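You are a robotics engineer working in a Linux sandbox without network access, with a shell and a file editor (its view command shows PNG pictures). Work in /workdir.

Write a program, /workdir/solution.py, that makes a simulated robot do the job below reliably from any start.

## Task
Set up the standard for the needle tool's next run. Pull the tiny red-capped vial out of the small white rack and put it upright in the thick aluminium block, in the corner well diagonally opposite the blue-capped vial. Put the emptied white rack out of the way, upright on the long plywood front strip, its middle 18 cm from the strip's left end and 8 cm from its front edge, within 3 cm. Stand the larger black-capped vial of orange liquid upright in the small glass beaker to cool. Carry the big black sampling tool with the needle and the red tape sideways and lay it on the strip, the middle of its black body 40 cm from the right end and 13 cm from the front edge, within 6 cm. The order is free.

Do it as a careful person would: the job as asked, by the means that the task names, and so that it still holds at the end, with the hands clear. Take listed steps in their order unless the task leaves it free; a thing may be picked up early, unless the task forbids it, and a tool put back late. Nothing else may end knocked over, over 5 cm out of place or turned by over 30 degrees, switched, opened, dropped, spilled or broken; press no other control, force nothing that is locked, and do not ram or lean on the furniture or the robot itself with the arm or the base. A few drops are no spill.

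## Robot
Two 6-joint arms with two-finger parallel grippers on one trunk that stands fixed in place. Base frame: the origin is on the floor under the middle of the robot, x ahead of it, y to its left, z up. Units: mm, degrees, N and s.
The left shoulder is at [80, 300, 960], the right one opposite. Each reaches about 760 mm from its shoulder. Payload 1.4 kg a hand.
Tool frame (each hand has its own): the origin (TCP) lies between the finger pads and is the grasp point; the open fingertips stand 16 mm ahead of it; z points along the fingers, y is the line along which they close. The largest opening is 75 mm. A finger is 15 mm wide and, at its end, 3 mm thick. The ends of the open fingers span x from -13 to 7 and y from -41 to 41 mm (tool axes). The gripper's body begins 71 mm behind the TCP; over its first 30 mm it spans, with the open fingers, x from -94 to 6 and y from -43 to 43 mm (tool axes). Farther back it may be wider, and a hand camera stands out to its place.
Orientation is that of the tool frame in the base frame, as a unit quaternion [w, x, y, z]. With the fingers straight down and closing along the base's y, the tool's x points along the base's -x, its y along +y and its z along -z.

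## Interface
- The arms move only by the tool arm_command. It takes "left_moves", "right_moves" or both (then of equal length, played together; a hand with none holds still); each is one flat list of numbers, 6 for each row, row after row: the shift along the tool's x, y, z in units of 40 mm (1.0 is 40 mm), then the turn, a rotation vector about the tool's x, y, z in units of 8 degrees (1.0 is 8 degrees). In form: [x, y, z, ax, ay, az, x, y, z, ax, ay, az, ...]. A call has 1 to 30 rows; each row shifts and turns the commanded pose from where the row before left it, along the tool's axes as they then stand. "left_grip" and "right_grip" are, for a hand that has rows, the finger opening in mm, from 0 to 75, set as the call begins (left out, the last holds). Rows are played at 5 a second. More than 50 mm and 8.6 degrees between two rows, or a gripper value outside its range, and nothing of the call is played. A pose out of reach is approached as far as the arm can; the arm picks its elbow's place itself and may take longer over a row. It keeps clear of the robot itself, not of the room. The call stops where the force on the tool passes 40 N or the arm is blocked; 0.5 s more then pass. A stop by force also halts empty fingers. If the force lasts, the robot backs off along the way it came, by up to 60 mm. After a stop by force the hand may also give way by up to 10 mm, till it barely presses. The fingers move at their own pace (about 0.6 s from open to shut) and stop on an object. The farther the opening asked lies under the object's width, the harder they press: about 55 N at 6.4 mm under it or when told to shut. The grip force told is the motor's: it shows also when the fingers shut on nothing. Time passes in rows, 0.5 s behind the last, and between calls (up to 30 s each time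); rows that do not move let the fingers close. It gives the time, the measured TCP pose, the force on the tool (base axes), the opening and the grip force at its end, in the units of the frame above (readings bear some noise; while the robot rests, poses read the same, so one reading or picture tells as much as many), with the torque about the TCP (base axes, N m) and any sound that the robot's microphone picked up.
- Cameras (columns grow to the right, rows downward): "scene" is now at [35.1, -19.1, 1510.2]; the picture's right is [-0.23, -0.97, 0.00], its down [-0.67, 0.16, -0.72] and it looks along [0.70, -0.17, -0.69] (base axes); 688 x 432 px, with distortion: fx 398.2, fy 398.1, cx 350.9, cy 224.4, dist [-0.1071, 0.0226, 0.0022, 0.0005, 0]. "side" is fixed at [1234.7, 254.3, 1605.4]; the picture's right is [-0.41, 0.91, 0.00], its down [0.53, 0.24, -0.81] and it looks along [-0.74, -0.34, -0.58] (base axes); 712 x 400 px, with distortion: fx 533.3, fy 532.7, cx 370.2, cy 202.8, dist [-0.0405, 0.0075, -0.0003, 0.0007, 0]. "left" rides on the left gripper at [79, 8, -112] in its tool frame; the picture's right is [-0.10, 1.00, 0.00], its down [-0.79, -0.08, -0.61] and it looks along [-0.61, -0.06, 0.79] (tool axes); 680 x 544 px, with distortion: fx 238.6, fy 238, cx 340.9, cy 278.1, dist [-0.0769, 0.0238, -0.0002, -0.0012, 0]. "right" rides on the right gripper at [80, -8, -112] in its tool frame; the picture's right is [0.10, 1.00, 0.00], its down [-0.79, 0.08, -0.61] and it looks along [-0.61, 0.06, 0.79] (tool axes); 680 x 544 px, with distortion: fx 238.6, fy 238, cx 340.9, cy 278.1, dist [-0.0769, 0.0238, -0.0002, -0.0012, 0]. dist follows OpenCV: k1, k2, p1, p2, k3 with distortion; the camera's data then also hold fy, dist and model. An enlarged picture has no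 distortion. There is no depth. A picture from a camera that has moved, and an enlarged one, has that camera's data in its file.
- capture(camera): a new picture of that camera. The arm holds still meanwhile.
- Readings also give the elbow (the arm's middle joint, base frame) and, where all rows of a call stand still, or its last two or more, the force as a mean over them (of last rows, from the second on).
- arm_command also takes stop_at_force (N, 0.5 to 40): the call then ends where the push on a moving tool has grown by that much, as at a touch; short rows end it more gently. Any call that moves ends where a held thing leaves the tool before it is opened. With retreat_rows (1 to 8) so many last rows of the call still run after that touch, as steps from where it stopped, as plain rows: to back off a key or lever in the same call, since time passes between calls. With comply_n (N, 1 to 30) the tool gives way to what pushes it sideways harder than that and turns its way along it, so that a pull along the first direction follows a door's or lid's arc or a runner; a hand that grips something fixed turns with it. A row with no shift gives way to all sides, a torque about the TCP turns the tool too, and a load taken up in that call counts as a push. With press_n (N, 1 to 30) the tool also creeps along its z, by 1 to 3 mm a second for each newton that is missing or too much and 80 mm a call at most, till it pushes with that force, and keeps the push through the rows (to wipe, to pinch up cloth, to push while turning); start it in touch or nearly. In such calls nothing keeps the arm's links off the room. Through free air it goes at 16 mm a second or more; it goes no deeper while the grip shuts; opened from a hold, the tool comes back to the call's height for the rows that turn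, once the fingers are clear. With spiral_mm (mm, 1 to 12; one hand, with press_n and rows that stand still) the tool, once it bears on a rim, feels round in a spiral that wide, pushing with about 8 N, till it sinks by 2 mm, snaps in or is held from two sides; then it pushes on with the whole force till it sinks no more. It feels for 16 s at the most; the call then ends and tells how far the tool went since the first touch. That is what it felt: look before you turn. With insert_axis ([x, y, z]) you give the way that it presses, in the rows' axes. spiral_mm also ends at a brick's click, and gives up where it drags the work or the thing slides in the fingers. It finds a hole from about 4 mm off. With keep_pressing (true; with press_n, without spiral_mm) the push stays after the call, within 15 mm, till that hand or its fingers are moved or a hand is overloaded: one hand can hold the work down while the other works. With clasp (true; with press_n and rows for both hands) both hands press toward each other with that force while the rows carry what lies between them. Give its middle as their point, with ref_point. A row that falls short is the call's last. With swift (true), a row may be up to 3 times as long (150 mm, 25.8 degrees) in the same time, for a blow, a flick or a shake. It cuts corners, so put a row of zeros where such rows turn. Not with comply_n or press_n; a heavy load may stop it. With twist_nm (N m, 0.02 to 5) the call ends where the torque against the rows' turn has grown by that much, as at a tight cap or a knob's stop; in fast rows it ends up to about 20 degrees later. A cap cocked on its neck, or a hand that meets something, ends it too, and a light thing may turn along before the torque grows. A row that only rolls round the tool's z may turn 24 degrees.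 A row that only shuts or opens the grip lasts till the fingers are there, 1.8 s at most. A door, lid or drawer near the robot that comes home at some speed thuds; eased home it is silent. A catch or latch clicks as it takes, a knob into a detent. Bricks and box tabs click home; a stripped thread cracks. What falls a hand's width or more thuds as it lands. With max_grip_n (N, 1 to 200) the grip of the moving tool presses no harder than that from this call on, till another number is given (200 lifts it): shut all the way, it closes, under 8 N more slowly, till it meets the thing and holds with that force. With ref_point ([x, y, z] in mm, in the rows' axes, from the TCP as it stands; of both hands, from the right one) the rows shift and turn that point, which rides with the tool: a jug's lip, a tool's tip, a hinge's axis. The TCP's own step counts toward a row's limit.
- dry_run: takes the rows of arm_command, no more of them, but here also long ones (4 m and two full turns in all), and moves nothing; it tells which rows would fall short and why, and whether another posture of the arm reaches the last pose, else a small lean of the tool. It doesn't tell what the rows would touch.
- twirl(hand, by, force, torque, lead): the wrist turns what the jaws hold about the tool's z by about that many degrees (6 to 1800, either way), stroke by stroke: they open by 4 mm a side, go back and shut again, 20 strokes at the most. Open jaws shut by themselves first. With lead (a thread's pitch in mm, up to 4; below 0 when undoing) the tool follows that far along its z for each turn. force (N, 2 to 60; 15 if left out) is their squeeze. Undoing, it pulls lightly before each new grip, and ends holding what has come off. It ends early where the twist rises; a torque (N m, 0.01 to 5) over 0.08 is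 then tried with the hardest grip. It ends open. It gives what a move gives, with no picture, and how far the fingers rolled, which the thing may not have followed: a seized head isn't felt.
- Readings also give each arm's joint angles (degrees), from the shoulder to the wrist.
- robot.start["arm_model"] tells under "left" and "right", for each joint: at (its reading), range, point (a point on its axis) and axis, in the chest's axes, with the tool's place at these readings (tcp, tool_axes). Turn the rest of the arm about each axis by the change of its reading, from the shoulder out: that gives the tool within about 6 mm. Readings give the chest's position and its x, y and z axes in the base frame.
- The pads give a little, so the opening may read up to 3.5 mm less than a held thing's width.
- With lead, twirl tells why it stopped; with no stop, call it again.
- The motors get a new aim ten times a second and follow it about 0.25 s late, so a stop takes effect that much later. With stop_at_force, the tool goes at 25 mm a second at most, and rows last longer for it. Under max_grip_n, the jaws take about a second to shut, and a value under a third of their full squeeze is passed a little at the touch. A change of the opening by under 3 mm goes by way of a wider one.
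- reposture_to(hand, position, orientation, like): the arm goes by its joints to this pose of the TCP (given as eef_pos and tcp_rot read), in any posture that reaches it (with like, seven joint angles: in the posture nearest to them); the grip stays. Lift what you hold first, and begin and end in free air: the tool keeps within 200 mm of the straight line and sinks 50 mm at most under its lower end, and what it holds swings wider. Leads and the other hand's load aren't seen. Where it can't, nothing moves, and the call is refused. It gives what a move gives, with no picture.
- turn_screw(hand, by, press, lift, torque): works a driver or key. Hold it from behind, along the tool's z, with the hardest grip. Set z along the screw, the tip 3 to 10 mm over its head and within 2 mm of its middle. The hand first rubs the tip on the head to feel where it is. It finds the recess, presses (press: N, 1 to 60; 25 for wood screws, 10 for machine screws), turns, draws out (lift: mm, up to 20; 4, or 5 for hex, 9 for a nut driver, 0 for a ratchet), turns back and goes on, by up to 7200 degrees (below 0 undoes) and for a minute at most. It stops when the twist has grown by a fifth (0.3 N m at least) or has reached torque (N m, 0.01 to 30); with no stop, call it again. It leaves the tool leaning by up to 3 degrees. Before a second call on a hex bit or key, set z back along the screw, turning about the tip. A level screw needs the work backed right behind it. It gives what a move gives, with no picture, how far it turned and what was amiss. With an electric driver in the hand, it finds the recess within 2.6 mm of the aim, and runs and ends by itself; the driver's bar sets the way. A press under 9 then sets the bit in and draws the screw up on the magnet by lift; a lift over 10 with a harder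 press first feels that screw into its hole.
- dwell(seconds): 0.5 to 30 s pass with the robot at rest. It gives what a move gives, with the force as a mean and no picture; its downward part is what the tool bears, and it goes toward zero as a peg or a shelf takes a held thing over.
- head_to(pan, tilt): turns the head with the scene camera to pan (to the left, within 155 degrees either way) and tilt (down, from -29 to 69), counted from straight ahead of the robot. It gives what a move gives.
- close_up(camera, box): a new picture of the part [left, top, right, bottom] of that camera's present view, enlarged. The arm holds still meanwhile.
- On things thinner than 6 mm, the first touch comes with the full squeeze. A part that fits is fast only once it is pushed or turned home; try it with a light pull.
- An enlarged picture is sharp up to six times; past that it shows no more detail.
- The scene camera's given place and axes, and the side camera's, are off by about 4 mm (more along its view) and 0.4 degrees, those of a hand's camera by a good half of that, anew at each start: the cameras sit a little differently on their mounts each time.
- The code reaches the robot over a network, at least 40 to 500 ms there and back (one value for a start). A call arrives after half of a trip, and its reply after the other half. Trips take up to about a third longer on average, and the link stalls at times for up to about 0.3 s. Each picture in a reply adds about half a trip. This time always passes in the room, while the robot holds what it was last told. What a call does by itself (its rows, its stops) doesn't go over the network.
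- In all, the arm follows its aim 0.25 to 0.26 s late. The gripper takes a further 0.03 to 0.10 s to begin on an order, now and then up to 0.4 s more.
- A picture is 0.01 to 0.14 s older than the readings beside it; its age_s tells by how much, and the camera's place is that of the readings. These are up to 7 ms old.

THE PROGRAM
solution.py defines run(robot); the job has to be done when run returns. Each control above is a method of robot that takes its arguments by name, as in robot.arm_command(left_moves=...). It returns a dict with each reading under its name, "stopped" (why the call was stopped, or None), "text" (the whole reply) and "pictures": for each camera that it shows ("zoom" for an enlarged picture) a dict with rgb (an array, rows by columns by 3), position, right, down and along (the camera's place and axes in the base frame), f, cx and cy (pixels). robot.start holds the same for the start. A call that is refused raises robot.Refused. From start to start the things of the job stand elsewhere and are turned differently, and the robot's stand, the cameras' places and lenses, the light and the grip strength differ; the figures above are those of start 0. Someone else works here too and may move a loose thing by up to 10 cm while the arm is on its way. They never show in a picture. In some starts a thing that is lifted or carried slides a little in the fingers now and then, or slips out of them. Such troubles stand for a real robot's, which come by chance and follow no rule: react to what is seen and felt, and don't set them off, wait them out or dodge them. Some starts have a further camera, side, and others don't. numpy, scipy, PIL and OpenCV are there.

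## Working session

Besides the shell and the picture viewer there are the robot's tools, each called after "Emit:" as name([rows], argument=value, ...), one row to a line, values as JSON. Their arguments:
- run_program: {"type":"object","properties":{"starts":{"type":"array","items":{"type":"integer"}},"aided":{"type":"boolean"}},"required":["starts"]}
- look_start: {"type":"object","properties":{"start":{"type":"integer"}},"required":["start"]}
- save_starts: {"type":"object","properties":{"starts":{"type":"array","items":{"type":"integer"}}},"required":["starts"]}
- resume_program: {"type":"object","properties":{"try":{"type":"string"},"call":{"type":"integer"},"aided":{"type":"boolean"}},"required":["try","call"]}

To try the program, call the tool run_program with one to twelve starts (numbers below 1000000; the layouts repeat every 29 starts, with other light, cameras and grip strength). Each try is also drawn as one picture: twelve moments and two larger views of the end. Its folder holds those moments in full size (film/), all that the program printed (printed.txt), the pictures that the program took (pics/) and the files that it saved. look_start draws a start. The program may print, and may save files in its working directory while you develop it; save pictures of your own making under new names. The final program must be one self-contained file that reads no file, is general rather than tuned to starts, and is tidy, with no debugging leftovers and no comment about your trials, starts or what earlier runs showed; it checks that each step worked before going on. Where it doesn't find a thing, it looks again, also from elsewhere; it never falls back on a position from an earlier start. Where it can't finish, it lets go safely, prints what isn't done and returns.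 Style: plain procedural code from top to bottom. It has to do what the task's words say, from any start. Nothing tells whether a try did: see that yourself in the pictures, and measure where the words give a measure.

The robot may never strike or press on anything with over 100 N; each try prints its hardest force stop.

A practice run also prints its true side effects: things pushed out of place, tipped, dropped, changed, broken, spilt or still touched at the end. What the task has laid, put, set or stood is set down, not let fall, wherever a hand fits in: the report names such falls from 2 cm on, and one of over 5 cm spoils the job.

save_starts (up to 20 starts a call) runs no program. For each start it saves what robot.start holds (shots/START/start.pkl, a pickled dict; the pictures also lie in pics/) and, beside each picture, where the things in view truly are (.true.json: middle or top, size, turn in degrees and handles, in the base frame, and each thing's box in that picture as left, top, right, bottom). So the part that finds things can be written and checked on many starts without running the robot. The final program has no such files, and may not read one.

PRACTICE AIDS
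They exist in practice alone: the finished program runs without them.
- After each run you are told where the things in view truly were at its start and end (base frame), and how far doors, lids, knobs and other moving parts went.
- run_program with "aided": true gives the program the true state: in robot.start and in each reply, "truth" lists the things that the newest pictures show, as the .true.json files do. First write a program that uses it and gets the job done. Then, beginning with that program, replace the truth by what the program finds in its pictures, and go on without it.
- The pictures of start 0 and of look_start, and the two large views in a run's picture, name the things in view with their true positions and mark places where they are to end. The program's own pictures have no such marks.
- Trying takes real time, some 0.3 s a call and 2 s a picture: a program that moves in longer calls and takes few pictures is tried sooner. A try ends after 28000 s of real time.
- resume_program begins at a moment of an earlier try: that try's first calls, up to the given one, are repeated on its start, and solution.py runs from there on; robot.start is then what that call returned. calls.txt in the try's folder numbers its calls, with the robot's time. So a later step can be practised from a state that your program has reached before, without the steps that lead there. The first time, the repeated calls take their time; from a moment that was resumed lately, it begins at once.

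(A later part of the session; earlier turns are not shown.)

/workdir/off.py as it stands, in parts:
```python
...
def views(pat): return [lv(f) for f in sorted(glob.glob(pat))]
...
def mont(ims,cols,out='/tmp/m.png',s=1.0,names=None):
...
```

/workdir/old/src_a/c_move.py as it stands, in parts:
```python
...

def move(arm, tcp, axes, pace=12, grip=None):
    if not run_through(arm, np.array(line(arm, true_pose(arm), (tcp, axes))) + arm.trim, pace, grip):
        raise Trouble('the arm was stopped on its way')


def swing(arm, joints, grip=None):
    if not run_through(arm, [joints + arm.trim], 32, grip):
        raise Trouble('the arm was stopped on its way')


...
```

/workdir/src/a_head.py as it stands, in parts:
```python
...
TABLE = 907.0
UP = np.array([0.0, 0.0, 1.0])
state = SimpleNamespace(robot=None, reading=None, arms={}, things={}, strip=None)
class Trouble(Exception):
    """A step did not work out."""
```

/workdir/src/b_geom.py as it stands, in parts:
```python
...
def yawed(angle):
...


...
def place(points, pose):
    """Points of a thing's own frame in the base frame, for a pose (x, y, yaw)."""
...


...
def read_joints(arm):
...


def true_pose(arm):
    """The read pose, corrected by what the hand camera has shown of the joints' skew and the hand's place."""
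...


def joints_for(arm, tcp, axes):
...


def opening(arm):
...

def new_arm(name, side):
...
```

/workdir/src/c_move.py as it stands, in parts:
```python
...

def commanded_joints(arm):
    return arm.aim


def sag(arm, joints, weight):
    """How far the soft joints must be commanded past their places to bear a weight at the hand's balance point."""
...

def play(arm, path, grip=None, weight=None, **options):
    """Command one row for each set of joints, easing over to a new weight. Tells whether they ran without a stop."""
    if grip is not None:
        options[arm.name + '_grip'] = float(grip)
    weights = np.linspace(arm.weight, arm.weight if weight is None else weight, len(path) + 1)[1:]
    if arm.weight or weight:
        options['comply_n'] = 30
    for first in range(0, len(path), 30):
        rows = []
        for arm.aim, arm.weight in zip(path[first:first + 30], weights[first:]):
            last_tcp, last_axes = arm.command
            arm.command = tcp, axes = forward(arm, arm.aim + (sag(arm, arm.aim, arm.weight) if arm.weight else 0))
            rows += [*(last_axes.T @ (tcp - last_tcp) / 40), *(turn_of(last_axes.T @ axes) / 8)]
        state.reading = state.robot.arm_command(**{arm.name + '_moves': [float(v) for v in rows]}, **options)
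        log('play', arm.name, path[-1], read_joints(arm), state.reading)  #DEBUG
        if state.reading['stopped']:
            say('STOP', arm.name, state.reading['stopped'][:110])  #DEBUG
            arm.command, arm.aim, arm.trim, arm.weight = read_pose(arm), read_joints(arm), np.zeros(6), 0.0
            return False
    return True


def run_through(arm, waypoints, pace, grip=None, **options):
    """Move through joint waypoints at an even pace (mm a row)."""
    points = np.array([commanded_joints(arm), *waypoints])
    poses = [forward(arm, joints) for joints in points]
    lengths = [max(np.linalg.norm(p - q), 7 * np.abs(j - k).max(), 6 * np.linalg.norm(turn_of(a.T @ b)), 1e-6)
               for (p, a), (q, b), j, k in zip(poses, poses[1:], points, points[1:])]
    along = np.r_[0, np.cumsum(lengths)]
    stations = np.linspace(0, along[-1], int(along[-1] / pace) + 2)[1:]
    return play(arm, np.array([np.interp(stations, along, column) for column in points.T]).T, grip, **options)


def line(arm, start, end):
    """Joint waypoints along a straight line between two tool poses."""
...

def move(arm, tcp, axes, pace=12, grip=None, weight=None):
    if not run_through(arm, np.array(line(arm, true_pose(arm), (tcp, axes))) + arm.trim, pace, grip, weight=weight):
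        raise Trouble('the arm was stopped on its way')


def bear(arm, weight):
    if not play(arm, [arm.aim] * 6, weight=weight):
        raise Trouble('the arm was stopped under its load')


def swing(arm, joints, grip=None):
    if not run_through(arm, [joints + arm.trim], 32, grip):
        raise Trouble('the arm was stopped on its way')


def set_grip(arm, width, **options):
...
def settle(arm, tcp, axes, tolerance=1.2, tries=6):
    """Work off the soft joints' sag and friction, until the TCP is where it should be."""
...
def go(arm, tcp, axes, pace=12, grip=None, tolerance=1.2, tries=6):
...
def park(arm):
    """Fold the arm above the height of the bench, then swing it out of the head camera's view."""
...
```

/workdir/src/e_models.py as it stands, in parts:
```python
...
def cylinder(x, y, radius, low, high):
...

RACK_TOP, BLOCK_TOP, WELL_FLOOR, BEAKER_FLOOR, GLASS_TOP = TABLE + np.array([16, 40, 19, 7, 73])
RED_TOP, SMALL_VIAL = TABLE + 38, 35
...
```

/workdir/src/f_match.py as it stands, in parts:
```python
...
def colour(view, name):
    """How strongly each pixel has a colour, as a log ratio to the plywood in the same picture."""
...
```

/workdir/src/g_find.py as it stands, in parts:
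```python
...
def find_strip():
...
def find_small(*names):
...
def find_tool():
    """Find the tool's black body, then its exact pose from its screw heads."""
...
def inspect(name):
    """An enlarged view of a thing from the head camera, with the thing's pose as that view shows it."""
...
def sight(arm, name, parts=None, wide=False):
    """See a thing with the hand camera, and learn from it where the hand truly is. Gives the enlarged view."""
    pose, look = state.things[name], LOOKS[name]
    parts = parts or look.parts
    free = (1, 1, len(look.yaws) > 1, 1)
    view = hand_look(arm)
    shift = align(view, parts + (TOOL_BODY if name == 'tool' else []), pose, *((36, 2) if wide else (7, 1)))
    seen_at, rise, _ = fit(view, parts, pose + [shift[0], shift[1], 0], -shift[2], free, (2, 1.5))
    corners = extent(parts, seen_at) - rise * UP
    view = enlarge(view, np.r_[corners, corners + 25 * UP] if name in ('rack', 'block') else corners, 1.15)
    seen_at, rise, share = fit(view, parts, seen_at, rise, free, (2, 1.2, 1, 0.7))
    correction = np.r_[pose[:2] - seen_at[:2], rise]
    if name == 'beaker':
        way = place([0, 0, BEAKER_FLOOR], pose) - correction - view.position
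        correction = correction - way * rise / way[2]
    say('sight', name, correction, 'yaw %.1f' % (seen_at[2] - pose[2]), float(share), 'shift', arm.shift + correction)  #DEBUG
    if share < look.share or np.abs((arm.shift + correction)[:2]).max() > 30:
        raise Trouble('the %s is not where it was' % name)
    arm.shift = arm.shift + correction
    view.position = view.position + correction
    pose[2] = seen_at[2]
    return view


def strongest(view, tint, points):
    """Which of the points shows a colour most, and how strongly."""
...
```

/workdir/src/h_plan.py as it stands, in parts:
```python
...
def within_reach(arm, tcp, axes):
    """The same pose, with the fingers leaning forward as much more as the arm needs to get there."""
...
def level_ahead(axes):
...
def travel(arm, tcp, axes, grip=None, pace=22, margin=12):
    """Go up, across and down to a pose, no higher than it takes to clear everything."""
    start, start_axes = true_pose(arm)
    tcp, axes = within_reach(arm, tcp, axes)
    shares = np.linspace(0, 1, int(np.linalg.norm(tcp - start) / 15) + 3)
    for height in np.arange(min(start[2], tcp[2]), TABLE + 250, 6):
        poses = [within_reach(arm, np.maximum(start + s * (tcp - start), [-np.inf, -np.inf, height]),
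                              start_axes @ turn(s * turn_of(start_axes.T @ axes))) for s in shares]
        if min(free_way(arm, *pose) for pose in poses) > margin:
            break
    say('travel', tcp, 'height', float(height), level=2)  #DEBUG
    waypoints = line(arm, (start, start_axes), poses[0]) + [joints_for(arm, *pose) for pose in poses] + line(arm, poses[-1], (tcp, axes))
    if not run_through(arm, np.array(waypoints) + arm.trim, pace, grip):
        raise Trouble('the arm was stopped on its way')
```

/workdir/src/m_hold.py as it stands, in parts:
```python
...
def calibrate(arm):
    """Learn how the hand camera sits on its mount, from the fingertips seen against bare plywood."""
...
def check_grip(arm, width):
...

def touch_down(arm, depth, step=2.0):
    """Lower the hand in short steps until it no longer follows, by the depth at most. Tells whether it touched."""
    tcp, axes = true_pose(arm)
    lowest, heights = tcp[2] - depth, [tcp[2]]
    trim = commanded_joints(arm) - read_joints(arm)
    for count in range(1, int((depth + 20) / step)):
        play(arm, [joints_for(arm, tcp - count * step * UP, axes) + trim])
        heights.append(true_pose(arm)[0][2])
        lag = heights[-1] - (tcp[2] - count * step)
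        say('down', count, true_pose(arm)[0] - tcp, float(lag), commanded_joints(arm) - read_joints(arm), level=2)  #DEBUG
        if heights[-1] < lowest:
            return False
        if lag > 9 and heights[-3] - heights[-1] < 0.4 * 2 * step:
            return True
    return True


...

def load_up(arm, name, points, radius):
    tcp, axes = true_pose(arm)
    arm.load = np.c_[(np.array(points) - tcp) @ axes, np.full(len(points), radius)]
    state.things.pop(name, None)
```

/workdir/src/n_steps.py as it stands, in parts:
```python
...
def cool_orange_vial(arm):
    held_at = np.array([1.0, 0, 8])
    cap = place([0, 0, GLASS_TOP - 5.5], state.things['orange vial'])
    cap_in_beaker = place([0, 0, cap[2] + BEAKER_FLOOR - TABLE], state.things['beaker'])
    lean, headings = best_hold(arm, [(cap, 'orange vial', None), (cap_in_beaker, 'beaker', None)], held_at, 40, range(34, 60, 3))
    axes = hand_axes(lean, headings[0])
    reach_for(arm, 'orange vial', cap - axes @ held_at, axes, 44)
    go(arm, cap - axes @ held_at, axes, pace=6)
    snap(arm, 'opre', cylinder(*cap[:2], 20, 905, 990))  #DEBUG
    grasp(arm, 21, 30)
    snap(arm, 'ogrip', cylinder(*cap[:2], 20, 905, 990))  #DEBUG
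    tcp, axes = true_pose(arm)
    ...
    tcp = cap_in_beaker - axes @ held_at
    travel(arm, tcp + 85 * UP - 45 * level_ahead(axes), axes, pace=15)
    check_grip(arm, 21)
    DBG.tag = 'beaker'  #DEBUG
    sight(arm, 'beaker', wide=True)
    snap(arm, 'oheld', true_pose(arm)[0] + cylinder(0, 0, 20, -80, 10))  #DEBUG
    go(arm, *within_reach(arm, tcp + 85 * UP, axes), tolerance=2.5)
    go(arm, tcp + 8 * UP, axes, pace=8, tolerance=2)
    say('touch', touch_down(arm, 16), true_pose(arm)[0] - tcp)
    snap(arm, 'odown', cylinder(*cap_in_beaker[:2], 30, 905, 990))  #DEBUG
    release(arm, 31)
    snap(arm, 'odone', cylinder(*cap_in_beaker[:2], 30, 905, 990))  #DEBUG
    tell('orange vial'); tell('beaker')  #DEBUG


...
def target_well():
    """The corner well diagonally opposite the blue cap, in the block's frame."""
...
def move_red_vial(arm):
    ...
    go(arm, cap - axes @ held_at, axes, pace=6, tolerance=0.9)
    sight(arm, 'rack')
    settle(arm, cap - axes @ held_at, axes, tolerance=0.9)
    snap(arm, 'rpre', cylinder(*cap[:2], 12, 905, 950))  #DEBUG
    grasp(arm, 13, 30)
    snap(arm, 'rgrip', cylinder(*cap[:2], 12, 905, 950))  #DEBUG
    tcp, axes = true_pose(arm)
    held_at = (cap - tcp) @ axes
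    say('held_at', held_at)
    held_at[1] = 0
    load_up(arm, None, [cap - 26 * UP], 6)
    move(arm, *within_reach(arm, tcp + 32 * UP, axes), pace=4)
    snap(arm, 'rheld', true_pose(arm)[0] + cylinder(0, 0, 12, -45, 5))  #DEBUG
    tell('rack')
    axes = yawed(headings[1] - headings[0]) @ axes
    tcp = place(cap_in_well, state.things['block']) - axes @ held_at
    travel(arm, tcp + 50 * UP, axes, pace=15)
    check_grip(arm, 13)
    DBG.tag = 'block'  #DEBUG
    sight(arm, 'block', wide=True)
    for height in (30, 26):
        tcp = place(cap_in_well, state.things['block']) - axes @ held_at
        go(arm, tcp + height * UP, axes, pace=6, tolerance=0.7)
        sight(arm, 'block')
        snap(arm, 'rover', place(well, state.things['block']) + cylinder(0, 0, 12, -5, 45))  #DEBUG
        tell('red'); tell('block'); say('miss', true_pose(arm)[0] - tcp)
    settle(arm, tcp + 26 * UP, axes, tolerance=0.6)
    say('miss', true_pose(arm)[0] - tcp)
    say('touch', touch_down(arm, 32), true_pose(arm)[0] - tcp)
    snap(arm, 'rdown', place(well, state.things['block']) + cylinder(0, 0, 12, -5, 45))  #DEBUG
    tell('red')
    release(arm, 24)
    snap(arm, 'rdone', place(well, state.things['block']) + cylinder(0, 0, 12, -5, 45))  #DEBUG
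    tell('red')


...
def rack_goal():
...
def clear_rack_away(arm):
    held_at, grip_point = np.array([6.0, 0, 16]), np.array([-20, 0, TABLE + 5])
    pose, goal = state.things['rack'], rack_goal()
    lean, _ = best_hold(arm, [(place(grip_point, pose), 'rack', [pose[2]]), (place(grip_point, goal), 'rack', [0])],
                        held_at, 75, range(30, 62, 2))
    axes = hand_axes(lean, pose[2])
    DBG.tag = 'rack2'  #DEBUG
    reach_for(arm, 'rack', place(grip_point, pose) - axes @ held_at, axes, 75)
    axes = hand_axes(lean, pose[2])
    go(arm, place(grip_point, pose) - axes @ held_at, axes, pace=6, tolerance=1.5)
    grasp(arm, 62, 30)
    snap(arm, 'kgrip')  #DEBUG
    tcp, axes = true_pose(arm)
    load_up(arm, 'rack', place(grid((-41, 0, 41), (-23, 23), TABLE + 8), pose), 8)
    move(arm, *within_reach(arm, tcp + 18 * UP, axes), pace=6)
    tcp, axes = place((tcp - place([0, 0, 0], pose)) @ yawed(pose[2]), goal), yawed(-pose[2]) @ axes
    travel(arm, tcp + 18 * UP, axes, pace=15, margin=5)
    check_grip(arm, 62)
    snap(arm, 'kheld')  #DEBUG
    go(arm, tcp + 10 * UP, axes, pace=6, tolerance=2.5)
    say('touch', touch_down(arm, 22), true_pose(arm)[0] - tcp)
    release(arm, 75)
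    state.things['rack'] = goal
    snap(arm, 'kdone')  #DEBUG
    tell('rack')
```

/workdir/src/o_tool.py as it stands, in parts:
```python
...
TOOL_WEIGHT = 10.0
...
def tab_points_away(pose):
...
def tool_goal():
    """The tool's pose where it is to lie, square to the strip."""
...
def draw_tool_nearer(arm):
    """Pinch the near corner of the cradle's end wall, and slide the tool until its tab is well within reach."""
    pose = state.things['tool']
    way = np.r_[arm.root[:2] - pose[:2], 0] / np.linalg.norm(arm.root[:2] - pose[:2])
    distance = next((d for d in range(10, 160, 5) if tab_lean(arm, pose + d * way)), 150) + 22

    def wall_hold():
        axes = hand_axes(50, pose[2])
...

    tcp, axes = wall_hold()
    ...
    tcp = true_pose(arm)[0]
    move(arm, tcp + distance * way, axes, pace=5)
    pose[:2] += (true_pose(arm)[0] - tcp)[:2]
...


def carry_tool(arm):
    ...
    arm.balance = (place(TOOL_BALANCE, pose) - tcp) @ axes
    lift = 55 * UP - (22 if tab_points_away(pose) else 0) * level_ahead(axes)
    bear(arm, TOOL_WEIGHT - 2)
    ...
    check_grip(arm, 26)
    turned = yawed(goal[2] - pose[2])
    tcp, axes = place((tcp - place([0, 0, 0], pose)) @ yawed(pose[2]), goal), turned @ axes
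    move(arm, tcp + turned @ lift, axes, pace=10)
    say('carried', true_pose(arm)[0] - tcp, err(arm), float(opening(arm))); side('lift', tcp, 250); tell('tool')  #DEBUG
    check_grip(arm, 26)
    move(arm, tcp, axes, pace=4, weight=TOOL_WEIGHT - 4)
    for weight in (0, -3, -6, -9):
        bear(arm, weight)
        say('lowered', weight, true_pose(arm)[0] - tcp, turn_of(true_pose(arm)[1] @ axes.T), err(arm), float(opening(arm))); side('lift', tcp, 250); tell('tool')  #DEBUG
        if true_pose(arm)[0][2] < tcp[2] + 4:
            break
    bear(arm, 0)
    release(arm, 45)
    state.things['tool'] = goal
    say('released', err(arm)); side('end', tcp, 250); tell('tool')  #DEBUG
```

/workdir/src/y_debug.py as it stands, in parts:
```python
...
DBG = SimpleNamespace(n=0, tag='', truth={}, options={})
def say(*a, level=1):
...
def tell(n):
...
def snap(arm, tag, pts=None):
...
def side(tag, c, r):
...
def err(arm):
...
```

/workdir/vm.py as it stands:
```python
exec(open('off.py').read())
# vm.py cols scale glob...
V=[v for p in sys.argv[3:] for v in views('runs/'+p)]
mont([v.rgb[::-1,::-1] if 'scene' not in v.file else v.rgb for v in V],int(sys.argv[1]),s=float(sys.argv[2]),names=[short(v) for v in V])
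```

Emit:
run_program(starts=[5])

```text
start 5: the program ran to its end; ended at 135 s after 75 calls; force stops 0; side effects: none; picture: runs/021_start5/film.png
truly, at the start (base frame, mm): red-capped standard vial middle [612.0, 345.0, 926.0], turned -90.0 degrees; front right well of the vial block top [523.0, 95.0, 926.0], turned -90.0 degrees; reaction vial middle [430.0, 220.0, 942.0], turned -90.0 degrees; small beaker middle [450.0, 75.0, 944.0], turned -52.0 degrees; white vial rack middle [648.0, 327.0, 915.0], turned -90.0 degrees; plywood front strip top [521.0, -85.0, 907.0], turned -90.0 degrees; needle sampling tool middle [528.0, -214.0, 948.0], turned -2.0 degrees; reaction vial cap middle [430.0, 220.0, 975.0], turned -90.0 degrees; syringe plunger middle [477.0, -161.0, 931.0], slid to 0.0 (shut 0.0, open 30.0); solvent vial middle [514.0, -157.0, 961.0], turned -2.0 degrees; aluminum vial block middle [550.0, 140.0, 927.0], turned -90.0 degrees; solvent vial cap middle [514.0, -151.0, 961.0], turned -2.0 degrees; sample vial middle [577.0, 185.0, 942.0], turned -90.0 degrees; vial cap middle [577.0, 185.0, 958.0], turned -90.0 degrees; solvent vial middle [567.0, -159.0, 961.0], turned -2.0 degrees; vial cap middle [612.0, 345.0, 942.0], turned -90.0 degrees
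truly, at the end (base frame, mm): red-capped standard vial middle [612.0, 345.0, 926.0], turned -90.0 degrees; front right well of the vial block top [523.0, 95.0, 926.0], turned -90.0 degrees; reaction vial middle [430.0, 220.0, 942.0], turned -90.0 degrees; small beaker middle [450.0, 75.0, 944.0], turned -52.0 degrees; white vial rack middle [648.0, 327.0, 915.0], turned -90.0 degrees; plywood front strip top [521.0, -85.0, 907.0], turned -90.0 degrees; needle sampling tool middle [528.0, -214.0, 948.0], turned -2.0 degrees; white data connector middle [664.0, -618.0, 910.0], turned -85.0 degrees; white data cable middle [850.0, -535.0, 913.0]; reaction vial cap middle [430.0, 220.0, 975.0], turned -90.0 degrees; lab wipe cloth middle [553.0, 748.0, 872.0]; solvent vial middle [514.0, -157.0, 961.0], turned -2.0 degrees; syringe plunger middle [477.0, -161.0, 931.0], slid to 0.0 (shut 0.0, open 30.0); solvent vial middle [567.0, -159.0, 961.0], turned -2.0 degrees; aluminum well plate middle [956.0, -650.0, 913.0], turned -90.0 degrees
truly, parts that move: syringe plunger slides from 0 (shut) to 30 (open) mm: 0 at the start, 0 to 0 on the way, 0 at the end
test plain 1 6 mm/N 9.6 depth 106 97mm 17.1deg stopped in row 1 (right hand): the arm was blocked (hand on something outside); the commanded pose is now the measured one ['87mm 15.3deg', '92mm 16.2deg', '97mm 17.1deg', '0mm 0.0deg'] [0.7, -1.0, 0.6]
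test comply 1 6 mm/N 9.3 depth 94 86mm 15.5deg stopped in row 1 (right hand): the arm was blocked (hand on something outside); the commanded pose is now the measured one ['76mm 13.6deg', '81mm 14.4deg', '86mm 15.5deg', '0mm 0.0deg'] [0.6, 0.6, 0.9]
test comply 30 6 mm/N 9.3 depth 70 66mm 11.8deg stopped in row 18 (right hand): the arm was blocked (hand on something outside); the commanded pose is now the measured one ['0mm 0.0deg'] [-1.8, 1.6, 0.8]
test comply 30 2 mm/N 9.2 depth 70 66mm 11.3deg stopped in row 30 (right hand): the arm was blocked (hand on something outside); the commanded pose is now the measured one ['0mm 0.0deg'] [1.2, -0.3, 0.2]
test plain 30 6 mm/N 9.2 depth 70 64mm 11.5deg stopped in row 18 (right hand): the arm was blocked (hand on something outside); the commanded pose is now the measured one ['0mm 0.0deg'] [-2.5, 1.6, 2.8]
test saf 30 6 mm/N 9.2 depth 70 66mm 11.3deg stopped in row 18 (right hand): the arm was blocked (hand on something outside); the commanded pose is now the measured one ['0mm 0.0deg'] [-1.6, 0.3, 0.5]
test swift 30 6 mm/N 9.3 depth 70 65mm 11.4deg stopped in row 18 (right hand): the arm was blocked (hand on something outside); the commanded pose is now the measured one ['0mm 0.0deg'] [-2.1, 0.3, -0.5]
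test twist 30 6 mm/N 9.2 depth 70 66mm 11.3deg stopped in row 18 (right hand): the arm was blocked (hand on something outside); the commanded pose is now the measured one ['0mm 0.0deg'] [-0.7, 1.1, 1.5]
```

```bash
cd /workdir; ls runs/012_start0 | grep pkl | tr '\n' ' '; python vm.py 3 0.75 '012_start0/v*rgrip*Z*' '012_start0/v*rheld*Z*' '012_start0/v*rover*Z*' '012_start0/v*rdown*Z*' '012_start0/v*oheld*Z*'
```

```text
v000_survey_scene.pkl v001_survey_scene.pkl v002_survey_scene.pkl v003_survey_scene.pkl v004_cool_left.pkl v005_cool_leftZ.pkl v006_cool_left.pkl v007_cool_leftZ.pkl v008_opre_left.pkl v009_opre_leftZ.pkl v010_ogrip_left.pkl v011_ogrip_leftZ.pkl v012_beaker_left.pkl v013_beaker_leftZ.pkl v014_oheld_left.pkl v015_oheld_leftZ.pkl v016_odown_left.pkl v017_odown_leftZ.pkl v018_odone_left.pkl v019_odone_leftZ.pkl v020_move_scene.pkl v021_move_sceneZ.pkl v022_move_scene.pkl v023_move_sceneZ.pkl v024_rack_left.pkl v025_rack_leftZ.pkl v026_rack_left.pkl v027_rack_leftZ.pkl v028_rack_left.pkl v029_rack_leftZ.pkl v030_rpre_left.pkl v031_rpre_leftZ.pkl v032_rgrip_left.pkl v033_rgrip_leftZ.pkl v034_rheld_left.pkl v035_rheld_leftZ.pkl v036_block_left.pkl v037_block_leftZ.pkl v038_block_left.pkl v039_block_leftZ.pkl v040_rover_left.pkl v041_rover_leftZ.pkl v042_block_left.pkl v043_block_leftZ.pkl v044_rover_left.pkl v045_rover_leftZ.pkl v046_rdown_left.pkl v047_rdown_leftZ.pkl v048_rdone_left.pkl v049_rdone_leftZ.pkl v050_rack2_left.pkl v051_rack2_leftZ.pkl v052_rack2_left.pkl v053_rack2_leftZ.pkl v054_kgrip_left.pkl v055_kheld_left.pkl v056_kdone_left.pkl 
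```

View /tmp/m.png

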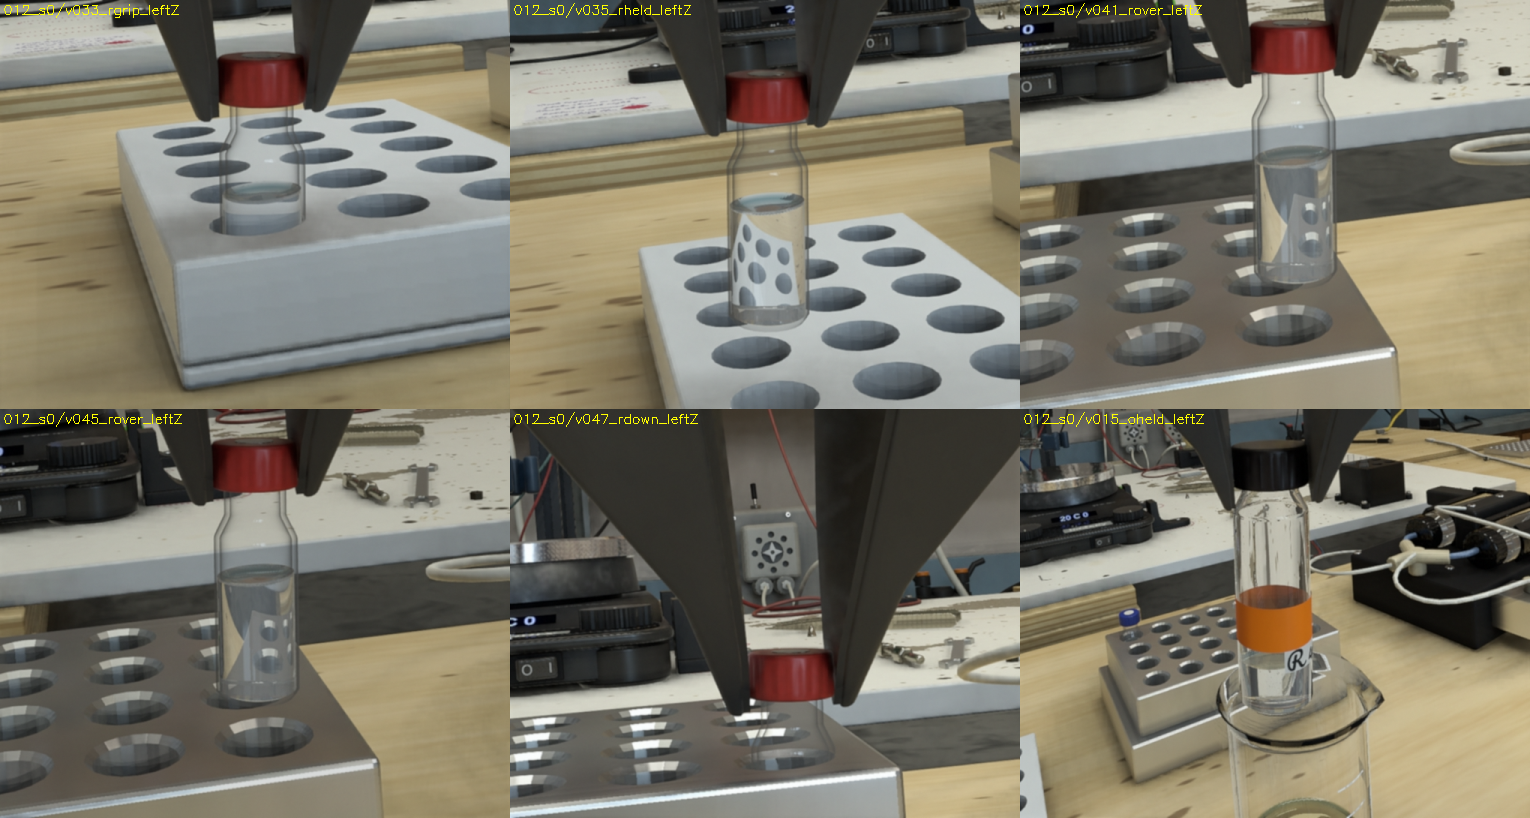

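```bash
cd /workdir; awk '$1>=116 && $1<=195' runs/012_start0/log.txt | grep -v -E " view " | cut -c1-150; awk '$1>=165 && $1<=176' runs/012_start0/moves.txt | cut -c1-170
```

```text
124 settle 5 [ 0.6 -0.4  1.4] [-0.2 -0.   0.2 -0.1  0.5  0.4]
124 look left [-0.   0.2 -0.1] [-0.2 -0.6 -0.6 -1.1  0.3  2.9]
124 sight rack [-1.2  0.4  1.4] yaw 0.1 0.90 shift [-9.7 -1.3 -5.3]
127 settle 2 [ 0.7  0.2 -0.4] [-0.2  0.1 -0.3 -0.1  0.2  0.1]
130 grasp 11.70 23.80
130 held_at [ 3.3 -0.1  9.9]
134 TRUTH rack {'centre': [605.0, 224.0, 915.0], 'size': [62.0, 98.0, 16.0], 'yaw': -90.0, 'tilt': 0}
134 travel [ 618.8   42.1 1016.8] height 998.48
141 look left [ 0.6 -0.3  0.2] [-0.2 -0.6 -0.6 -1.1  0.8  3.4]
141 sight block [ 4.  -2.9 -4.2] yaw 0.1 0.65 shift [-5.7 -4.1 -9.5]
154 settle 5 [ 0.1 -0.4  1.3] [ 0.1  0.5 -0.7  0.8  0.  -0.3]
154 look left [-0.   0.2 -0.2] [-0.2 -0.6 -0.6 -1.1  0.6  3.4]
154 sight block [-0.9 -2.1  0.8] yaw -0.0 0.54 shift [-6.6 -6.3 -8.8]
154 TRUTH red {'centre': [620.0, 42.0, 971.0], 'size': [12.0, 12.0, 32.0], 'yaw': -88.0, 'tilt': 4}
154 TRUTH block {'top': [623.0, 45.0, 926.0], 'size': [13.0, 13.0], 'yaw': -90.0}
154 miss [-1.5 -2.4 28.7]
164 settle 5 [ 0.1 -0.3 -1.1] [ 0.  -0.9  0.4 -0.3  0.  -0.1]
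164 look left [-0.   0.1 -0.2] [-0.2 -0.6 -0.6 -1.   0.5  3.4]
164 sight block [-0.1  0.6  0.4] yaw -0.1 0.50 shift [-6.7 -5.7 -8.4]
164 TRUTH red {'centre': [622.0, 45.0, 970.0], 'size': [12.0, 12.0, 32.0], 'yaw': -88.0, 'tilt': 4}
164 TRUTH block {'top': [623.0, 45.0, 926.0], 'size': [13.0, 13.0], 'yaw': -90.0}
164 miss [-0.5  0.4 26.9]
171 settle 4 [-0.2 -0.1  0.2] [-0.1  0.5  0.   0.1  0.2  0.1]
171 miss [ 0.2  0.1 25.8]
172 down 1 [-0.5 -1.  -0.7] 1.30 [-0.1  0.6  0.1 -0.   0.4  0.1]
172 down 2 [-0.6 -0.8 -8.3] -4.31 [-0.1  0.7 -1.1  0.8  0.5  0. ]
173 down 3 [ -0.1  -1.1 -10.7] -4.70 [-0.1  0.3 -0.5  0.5  0.4  0.1]
174 down 4 [ -0.   -0.5 -13.2] -5.21 [-0.1  0.2 -0.3  0.3  0.5  0. ]
175 down 5 [  0.2  -1.  -17.9] -7.89 [-0.1  0.2 -0.9  0.8  0.3  0.1]
176 down 6 [  0.2  -1.5 -17.7] -5.69 [-0.  -0.2  0.3 -0.   0.3  0.2]
177 down 7 [  0.5  -0.8 -21.8] -7.79 [-0.1 -0.1 -0.2  0.4  0.4  0. ]
178 down 8 [  0.4  -0.8 -24.8] -8.79 [-0.1  0.  -0.7  0.7  0.4  0. ]
179 down 9 [  0.9  -1.1 -25.6] -7.57 [-0.1 -0.2 -0.1  0.4  0.3  0.1]
180 down 10 [  1.9  -0.6 -25.4] -5.44 [-0.2 -0.2  0.2  0.4  0.4  0.1]
180 down 11 [  1.2  -1.5 -26. ] -4.02 [-0.1  0.3 -0.5  0.9  0.4  0. ]
181 down 12 [  1.6  -1.3 -26.3] -2.31 [-0.1  0.1  0.3  0.4  0.4  0. ]
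182 down 13 [  1.3  -1.4 -26.3] -0.30 [-0.   0.4  0.   0.5  0.2  0.1]
183 down 14 [  1.6  -1.1 -26.4] 1.62 [-0.1  0.4  0.3  0.4  0.3  0. ]
184 down 15 [  1.9  -1.2 -26.8] 3.22 [-0.1  0.4  0.7  0.1  0.4  0. ]
185 down 16 [  1.8  -1.3 -26.8] 5.24 [-0.1  0.6  0.7  0.1  0.3 -0. ]
186 down 17 [  1.7  -1.9 -26.9] 7.06 [-0.1  0.7  0.8  0.1  0.4  0. ]
187 down 18 [  2.5  -1.7 -26.9] 9.07 [-0.1  0.4  1.6 -0.5  0.1  0.2]
187 touch True [ 2.7 -1.6 -1.1]
187 TRUTH red {'centre': [624.0, 44.0, 942.0], 'size': [12.0, 12.0, 32.0], 'yaw': -87.0, 'tilt': 4}
193 TRUTH red {'centre': [624.0, 45.0, 942.0], 'size': [12.0, 12.0, 32.0], 'yaw': -87.0, 'tilt': 0}
167.9 l off [-0.13 -0.27  0.26 -0.32  0.35  0.13] q [-27.32  52.64  35.5   45.77  16.75 -18.39] tcp [622.1, 48.6, 993.5] op 11.6 27 F [-9.3, 4.9, -4.8] 
168.8 l off [-0.12  0.54 -0.52  0.39  0.34  0.11] q [-27.36  52.31  36.25  45.06  16.76 -18.38] tcp [622.4, 48.0, 993.6] op 11.6 27 F [0.5, -0.1, 0.0] 
169.7 l off [-0.17  0.76 -0.4   0.35  0.5   0.06] q [-27.32  52.45  36.3   45.1   16.6  -18.32] tcp [622.3, 48.1, 991.6] op 11.6 28 F [4.5, -2.1, 3.0] 
170.6 l off [-0.18  0.81 -0.56  0.49  0.48  0.1 ] q [-27.31  52.61  36.56  44.96  16.61 -18.36] tcp [622.3, 48.2, 988.5] op 11.6 27 F [7.4, -4.6, 3.7] 
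171.5 l off [-0.06  0.61  0.13 -0.01  0.45  0.07] q [-27.43  52.52  36.89  44.74  16.65 -18.34] tcp [621.8, 47.2, 987.8] op 11.6 27 F [3.6, -1.4, 2.1] 
172.4 l off [-0.09  0.7  -1.12  0.78  0.53  0.02] q [-27.4   52.16  39.12  43.25  16.57 -18.28] tcp [621.5, 47.5, 980.2] op 11.6 27 F [-6.5, 3.5, -2.4] 
173.3 l off [-0.05  0.31 -0.48  0.46  0.36  0.12] q [-27.44  52.3   39.4   42.88  16.74 -18.39] tcp [622.0, 47.2, 977.8] op 11.6 28 F [3.4, -2.2, 1.9] 
174.2 l off [-0.13  0.21 -0.34  0.3   0.5   0.  ] q [-27.36  52.16  40.15  42.39  16.59 -18.27] tcp [622.0, 47.8, 975.3] op 11.6 27 F [4.0, -1.9, 2.0] 
175.1 l off [-0.06  0.19 -0.89  0.81  0.31  0.13] q [-27.43  51.98  41.56  41.23  16.79 -18.39] tcp [622.1, 47.4, 970.6] op 11.6 28 F [-1.3, 1.0, -0.2] 
176.0 l off [-0.02 -0.18  0.29 -0.01  0.28  0.16] q [-27.47  52.15  41.2   41.42  16.82 -18.42] tcp [622.2, 46.9, 970.8] op 11.6 27 F [2.4, -0.9, 1.6] 
```

```bash
cd /workdir; python - <<'E'
def sub(f,a,b,n=1):
    s=open(f).read(); assert s.count(a)>=1,(f,a); open(f,'w').write(s.replace(a,b))
sub('src/c_move.py','''def commanded_joints(arm):
    return arm.aim


''','')
sub('src/c_move.py','''def play(arm, path, grip=None, weight=None, **options):
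    """Command one row for each set of joints, easing over to a new weight. Tells whether they ran without a stop."""
''','''def play(arm, path, grip=None, weights=None, **options):
    """Command one row for each set of joints, with the weight that the hand is to bear in that row."""
''')
sub('src/c_move.py','''    weights = np.linspace(arm.weight, arm.weight if weight is None else weight, len(path) + 1)[1:]
    if arm.weight or weight:
        options['comply_n'] = 30
''','''    if weights is None:
        weights = np.full(len(path), arm.weight)
''')
sub('src/c_move.py','''            return False
    return True
''','''            raise Trouble('the %s arm was stopped' % arm.name)
''')
sub('src/c_move.py','    return play(arm, np.array([np.interp','    play(arm, np.array([np.interp')
sub('src/c_move.py','''def move(arm, tcp, axes, pace=12, grip=None, weight=None):
    if not run_through(arm, np.array(line(arm, true_pose(arm), (tcp, axes))) + arm.trim, pace, grip, weight=weight):
        raise Trouble('the arm was stopped on its way')


def bear(arm, weight):
    if not play(arm, [arm.aim] * 6, weight=weight):
        raise Trouble('the arm was stopped under its load')
''','''def move(arm, tcp, axes, pace=12, grip=None):
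    run_through(arm, np.array(line(arm, true_pose(arm), (tcp, axes))) + arm.trim, pace, grip)


def bear(arm, weight):
    """Ease over to bearing another weight; below zero, the hand presses down."""
    rows = int(abs(weight - arm.weight)) + 3
    play(arm, [arm.aim] * rows, weights=np.linspace(arm.weight, weight, rows + 1)[1:])
''')
sub('src/c_move.py','''    if not run_through(arm, [joints + arm.trim], 32, grip):
        raise Trouble('the arm was stopped on its way')
''','''    run_through(arm, [joints + arm.trim], 32, grip)
''')
sub('src/h_plan.py','''    if not run_through(arm, np.array(waypoints) + arm.trim, pace, grip):
        raise Trouble('the arm was stopped on its way')
''','''    run_through(arm, np.array(waypoints) + arm.trim, pace, grip)
''')
import glob
for f in glob.glob('src/*.py'):
    s=open(f).read(); open(f,'w').write(s.replace('commanded_joints(arm)','arm.aim'))
s=open('src/m_hold.py').read()
a=s.index('def touch_down'); b=s.index('def load_up')
s=s[:a]+'''def touch_down(arm, tcp, axes, pace=3):
    """Lower the hand to where its load should come to stand, and on until a light press moves it no further."""
    arm.balance = np.zeros(3)
    for deeper in (3, 8, 13, 18):
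        move(arm, tcp - deeper * UP, axes, pace)
        bear(arm, -0.5)
        height = true_pose(arm)[0][2]
        bear(arm, -1.2)
        say('down', deeper, float(height - tcp[2]), true_pose(arm)[0] - tcp)  #DEBUG
        if height - true_pose(arm)[0][2] < 1.5:
            return true_pose(arm)[0][2] - tcp[2]
        bear(arm, 0)
    raise Trouble('the load finds nothing to stand on')


def release(arm, width, rise=45):
    """Stop pressing, open the fingers and take them away upward."""
    tcp, axes = true_pose(arm)
    play(arm, np.linspace(arm.aim, read_joints(arm) + arm.trim, 4)[1:], weights=np.linspace(arm.weight, 0, 4)[1:])
    set_grip(arm, width, max_grip_n=200)
    arm.load = np.zeros((0, 4))
    move(arm, *within_reach(arm, tcp + rise * UP - 0.3 * rise * level_ahead(axes), axes), pace=8)


'''+s[b:]
open('src/m_hold.py','w').write(s)

s=open('src/o_tool.py').read()
a=s.index("    lift = 55 * UP")
s=s[:a]+'''    turned = yawed(goal[2] - pose[2])
    end, end_axes = place((tcp - place([0, 0, 0], pose)) @ yawed(pose[2]), goal), turned @ axes
    lift = 52 * UP - (22 if tab_points_away(pose) else 0) * level_ahead(axes)
    across = line(arm, (tcp + lift, axes), (end + turned @ lift, end_axes))
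    path = [*(joints_for(arm, tcp + share * lift, axes) for share in (0.1, 0.3, 0.6, 1)),
            *np.array(across)[np.linspace(0, len(across) - 1, min(len(across), 20)).astype(int)],
            *(joints_for(arm, end + share * turned @ lift, end_axes) for share in (0.7, 0.4, 0.2, 0.1, 0, 0))]
    shares = np.r_[0.8, 0.95, np.ones(len(path) - 6), 0.9, 0.8, 0.6, 0.4]
    bear(arm, 0.6 * TOOL_WEIGHT)
    play(arm, np.array(path) + arm.trim, weights=TOOL_WEIGHT * shares, stop_at_force=40)
    say('carried', true_pose(arm)[0] - end, err(arm), float(opening(arm))); side('lift', tcp, 250); tell('tool')  #DEBUG
    check_grip(arm, 26)
    for weight in (0, -3, -6):
        bear(arm, weight)
        say('lowered', weight, true_pose(arm)[0] - end, err(arm), float(opening(arm))); side('lift', tcp, 250); tell('tool')  #DEBUG
        if true_pose(arm)[0][2] < end[2] + 4:
            break
    bear(arm, 0)
    release(arm, 45)
'''
s=s.replace("150) + 22","150) + 15").replace("    move(arm, tcp + distance * way, axes, pace=5)","    go(arm, tcp + distance * way, axes, pace=5, tolerance=4, tries=2)")
open('src/o_tool.py','w').write(s)

sub('src/n_steps.py',"""    say('touch', touch_down(arm, 16), true_pose(arm)[0] - tcp)
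""","""    touch_down(arm, tcp, axes)
""")
sub('src/n_steps.py',"""    say('touch', touch_down(arm, 22), true_pose(arm)[0] - tcp)
""","""    touch_down(arm, tcp, axes)
""")
sub('src/n_steps.py',"""    for height in (30, 26):
        tcp = place(cap_in_well, state.things['block']) - axes @ held_at
        go(arm, tcp + height * UP, axes, pace=6, tolerance=0.7)
        sight(arm, 'block')
        snap(arm, 'rover', place(well, state.things['block']) + cylinder(0, 0, 12, -5, 45))  #DEBUG
        tell('red'); tell('block'); say('miss', true_pose(arm)[0] - tcp)
    settle(arm, tcp + 26 * UP, axes, tolerance=0.6)
    say('miss', true_pose(arm)[0] - tcp)
    say('touch', touch_down(arm, 32), true_pose(arm)[0] - tcp)
""","""    go(arm, place(cap_in_well, state.things['block']) - axes @ held_at + 29 * UP, axes, pace=6, tolerance=1.5)
    sight(arm, 'block')
    tcp = place(cap_in_well, state.things['block']) - axes @ held_at
    for ahead, aside in ((0, 0), (2.2, 0), (-2.2, 0), (4, 0), (-4, 0), (1, 1.8), (1, -1.8), (-2, 1.8), (-2, -1.8)):
        aim = tcp + ahead * level_ahead(axes) + aside * axes[:, 1]
        go(arm, aim + 27 * UP, axes, pace=4, tolerance=0.8)
        snap(arm, 'rover', place(well, state.things['block']) + cylinder(0, 0, 12, -5, 45)); tell('red'); say('over', true_pose(arm)[0] - aim)  #DEBUG
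        move(arm, aim + 9 * UP, axes, pace=2.5)
        say('enter', ahead, aside, true_pose(arm)[0] - aim)  #DEBUG
        if true_pose(arm)[0][2] < tcp[2] + 17 and touch_down(arm, aim, axes) < 6:
            break
        bear(arm, 0)
    else:
        raise Trouble('the red-capped vial does not go into the well')
""")
sub('src/n_steps.py',"    tell('red')\n    release","    tell('red')  #DEBUG\n    release")
sub('src/n_steps.py',"    tell('red')\n\n\n","    tell('red')  #DEBUG\n\n\n")
sub('src/n_steps.py',"    tell('rack')\n","    tell('rack')  #DEBUG\n")
sub('src/n_steps.py',"    say('held_at', held_at)\n","    say('held_at', held_at)  #DEBUG\n")
sub('src/g_find.py',"max() > 30:","max() > 40:")
sub('src/e_models.py',"np.array([16, 40, 19, 7, 73])","np.array([16, 40, 19, 7, 73])")
sub('src/n_steps.py',"cap[2] + BEAKER_FLOOR - TABLE]","cap[2] + 4]")
E
cat > src/z_run.py <<'E'


# ---------------------------------------------------------------- the whole job

def distance(first, second):
    return np.linalg.norm(first[:2] - second[:2])


def orange_vial_in_beaker():
    find_small('block', 'rack', 'beaker', 'orange vial')
    return distance(state.things['orange vial'], state.things['beaker']) < 22


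def red_vial_in_block():
    find_small('block', 'rack')
    view, well = inspect('block'), target_well()
    _, strength = strongest(view, 'red', [place(well + (WELL_FLOOR + SMALL_VIAL - BLOCK_TOP) * UP, state.things['block'])])
    say('red in well', float(strength))  #DEBUG
    return strength > 0.4


def rack_out_of_the_way():
    find_small('rack')
    return distance(state.things['rack'], rack_goal()) < 18


def tool_laid_aside():
    find_tool()
    return distance(state.things['tool'], tool_goal()) < 42


def let_go(arm):
    """Set down whatever the hand holds, and take the hand away."""
    tcp, axes = true_pose(arm)
    if tcp[2] < TABLE + 200:
        release(arm, min(opening(arm) + 15, 75), rise=60)


def see_to(arm, step, is_done):
    """Try a step until the head camera shows it done. Tells whether it is."""
    for attempt in range(5):
        try:
            DBG.tag = 'check'  #DEBUG
            if is_done():
                return True
            if attempt < 4:
                DBG.tag = step.__name__[:4]  #DEBUG
                step(arm)
        except Trouble as trouble:
            print('%s: %s.' % (step.__name__.replace('_', ' '), trouble))
            say('TROUBLE', trouble)  #DEBUG
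            if len(arm.load): raise  #DEBUG
            let_go(arm)
        park(arm)
    return False


def run(robot):
    state.robot, state.reading = robot, robot.start
    left, right = state.arms['left'], state.arms['right'] = new_arm('left', 1), new_arm('right', -1)
    park(left)
    park(right)
    find_strip()
    find_small('block', 'rack', 'beaker', 'orange vial')
    find_tool()
    DBG.tag = 'mount'  #DEBUG
    for arm in (left, right):
        calibrate(arm)
        park(arm)
    for arm, step, is_done in ((left, cool_orange_vial, orange_vial_in_beaker), (left, move_red_vial, red_vial_in_block),
                               (left, clear_rack_away, rack_out_of_the_way), (right, carry_tool, tool_laid_aside)):
        if not see_to(arm, step, is_done):
            print('Not done: %s.' % step.__name__.replace('_', ' '))
E
sed -i "s/tag=''/tag='survey'/" src/y_debug.py; ./build.sh
```

```text
1286 solution.py
```

Emit:
run_program(starts=[14], aided=true)

```text
start 14: the program crashed; ended at 32 s after 24 calls; force stops 0; side effects: none; picture: runs/022_start14/film.png
truly, at the start (base frame, mm): red-capped standard vial middle [617.0, 426.0, 926.0], turned -90.0 degrees; front right well of the vial block top [673.0, 95.0, 926.0], turned -90.0 degrees; reaction vial middle [580.0, 220.0, 942.0], turned -90.0 degrees; small beaker middle [584.0, 111.0, 944.0], turned -66.0 degrees; white vial rack middle [653.0, 408.0, 915.0], turned -90.0 degrees; plywood front strip top [671.0, -85.0, 907.0], turned -90.0 degrees; needle sampling tool middle [683.0, -182.0, 948.0], turned -11.0 degrees; syringe plunger middle [642.0, -121.0, 931.0], slid to 0.0 (shut 0.0, open 30.0); solvent vial middle [678.0, -123.0, 961.0], turned -11.0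 degrees; solvent vial cap middle [679.0, -117.0, 961.0], turned -11.0 degrees; solvent vial middle [730.0, -133.0, 961.0], turned -11.0 degrees; vial cap middle [617.0, 426.0, 942.0], turned -90.0 degrees; solvent vial cap middle [731.0, -127.0, 961.0], turned -11.0 degrees
truly, at the end (base frame, mm): red-capped standard vial middle [617.0, 426.0, 926.0], turned -90.0 degrees; front right well of the vial block top [673.0, 95.0, 926.0], turned -90.0 degrees; reaction vial middle [580.0, 220.0, 942.0], turned -90.0 degrees; small beaker middle [584.0, 111.0, 944.0], turned -66.0 degrees; white vial rack middle [653.0, 408.0, 915.0], turned -90.0 degrees; plywood front strip top [671.0, -85.0, 907.0], turned -90.0 degrees; needle sampling tool middle [683.0, -182.0, 948.0], turned -11.0 degrees; vial cap middle [617.0, 426.0, 942.0], turned -90.0 degrees
truly, parts that move: syringe plunger slides from 0 (shut) to 30 (open) mm: 0 at the start, 0 to 0 on the way, 0 at the end
Traceback (most recent call last):
  File "solution.py", line 1277, in run
    find_small('block', 'rack', 'beaker', 'orange vial')
    ~~~~~~~~~~^^^^^^^^^^^^^^^^^^^^^^^^^^^^^^^^^^^^^^^^^^
  File "solution.py", line 662, in find_small
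    return find(names, state.things['left end'][1] - np.array([300, 500, 100, 700]))
  File "solution.py", line 648, in find
    raise Trouble('the %s is not to be seen' % missing[0])
<run_path>.Trouble: the rack is not to be seen
```

```bash
cd /workdir; for r in runs/022*; do echo $r; grep -v -E " view | look | travel | settle " $r/log.txt | cut -c1-130; done
```

```text
runs/022_start14
11 find left end [545.3 567.   -0.2] 0.96 0.78 [ -5.3 -17. ]
11 find right end [ 557.  -742.     2.7] 0.64 0.33 [-17.  12.]
11 find left end [544.  566.9  -0.3] 0.98 0.77 [ -4.  -16.9]
11 find right end [ 560.4 -744.3    3.2] 0.61 0.36 [-20.4  14.3]
11 find left end [546.7 566.9  -0.2] 0.96 0.68 [ -6.7 -16.9]
11 find right end [ 549.  -717.8    0. ] 0.64 0.59 [ -9.  -12.2]
11 find block [710.2 146.5  -0.2] 0.93 0.73 [-10.2  -6.5]
11 find rack [664.2 419.4  -0.4] 0.51 0.98 [-11.2 -11.4]
11 find beaker [592.8 116.3   0. ] 0.64 0.94 [-8.8 -5.3]
11 find orange vial [584.3 225.9   0. ] 0.86 0.77 [-4.3 -5.9]
11 find rack [666.  419.1   0. ] 0.54 0.99 [-13.  -11.1]
11 find rack [725.8 159.4 -90.3] 0.51 0.98 [-72.8 248.6]
11 find rack [666.8 417.9   0.1] 0.57 1.00 [-13.8  -9.9]
```

```bash
cd /workdir; cat > t18.py <<'E'
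exec(open('off.py').read())
V=views('runs/022_start14/v00[167]*')
ims=[]
for v in V: v.__dict__.pop('tints',None)
v=V[2]; ims=[V[0].rgb,v.rgb]
ims+=[(255*np.clip(colour(V[0],'wood'),0,1)).astype(np.uint8),(255*np.clip(colour(v,'blue')/0.6+0.3,0,1)).astype(np.uint8)]
mont(ims,2)
E
python t18.py
```

```text
(no output)
```

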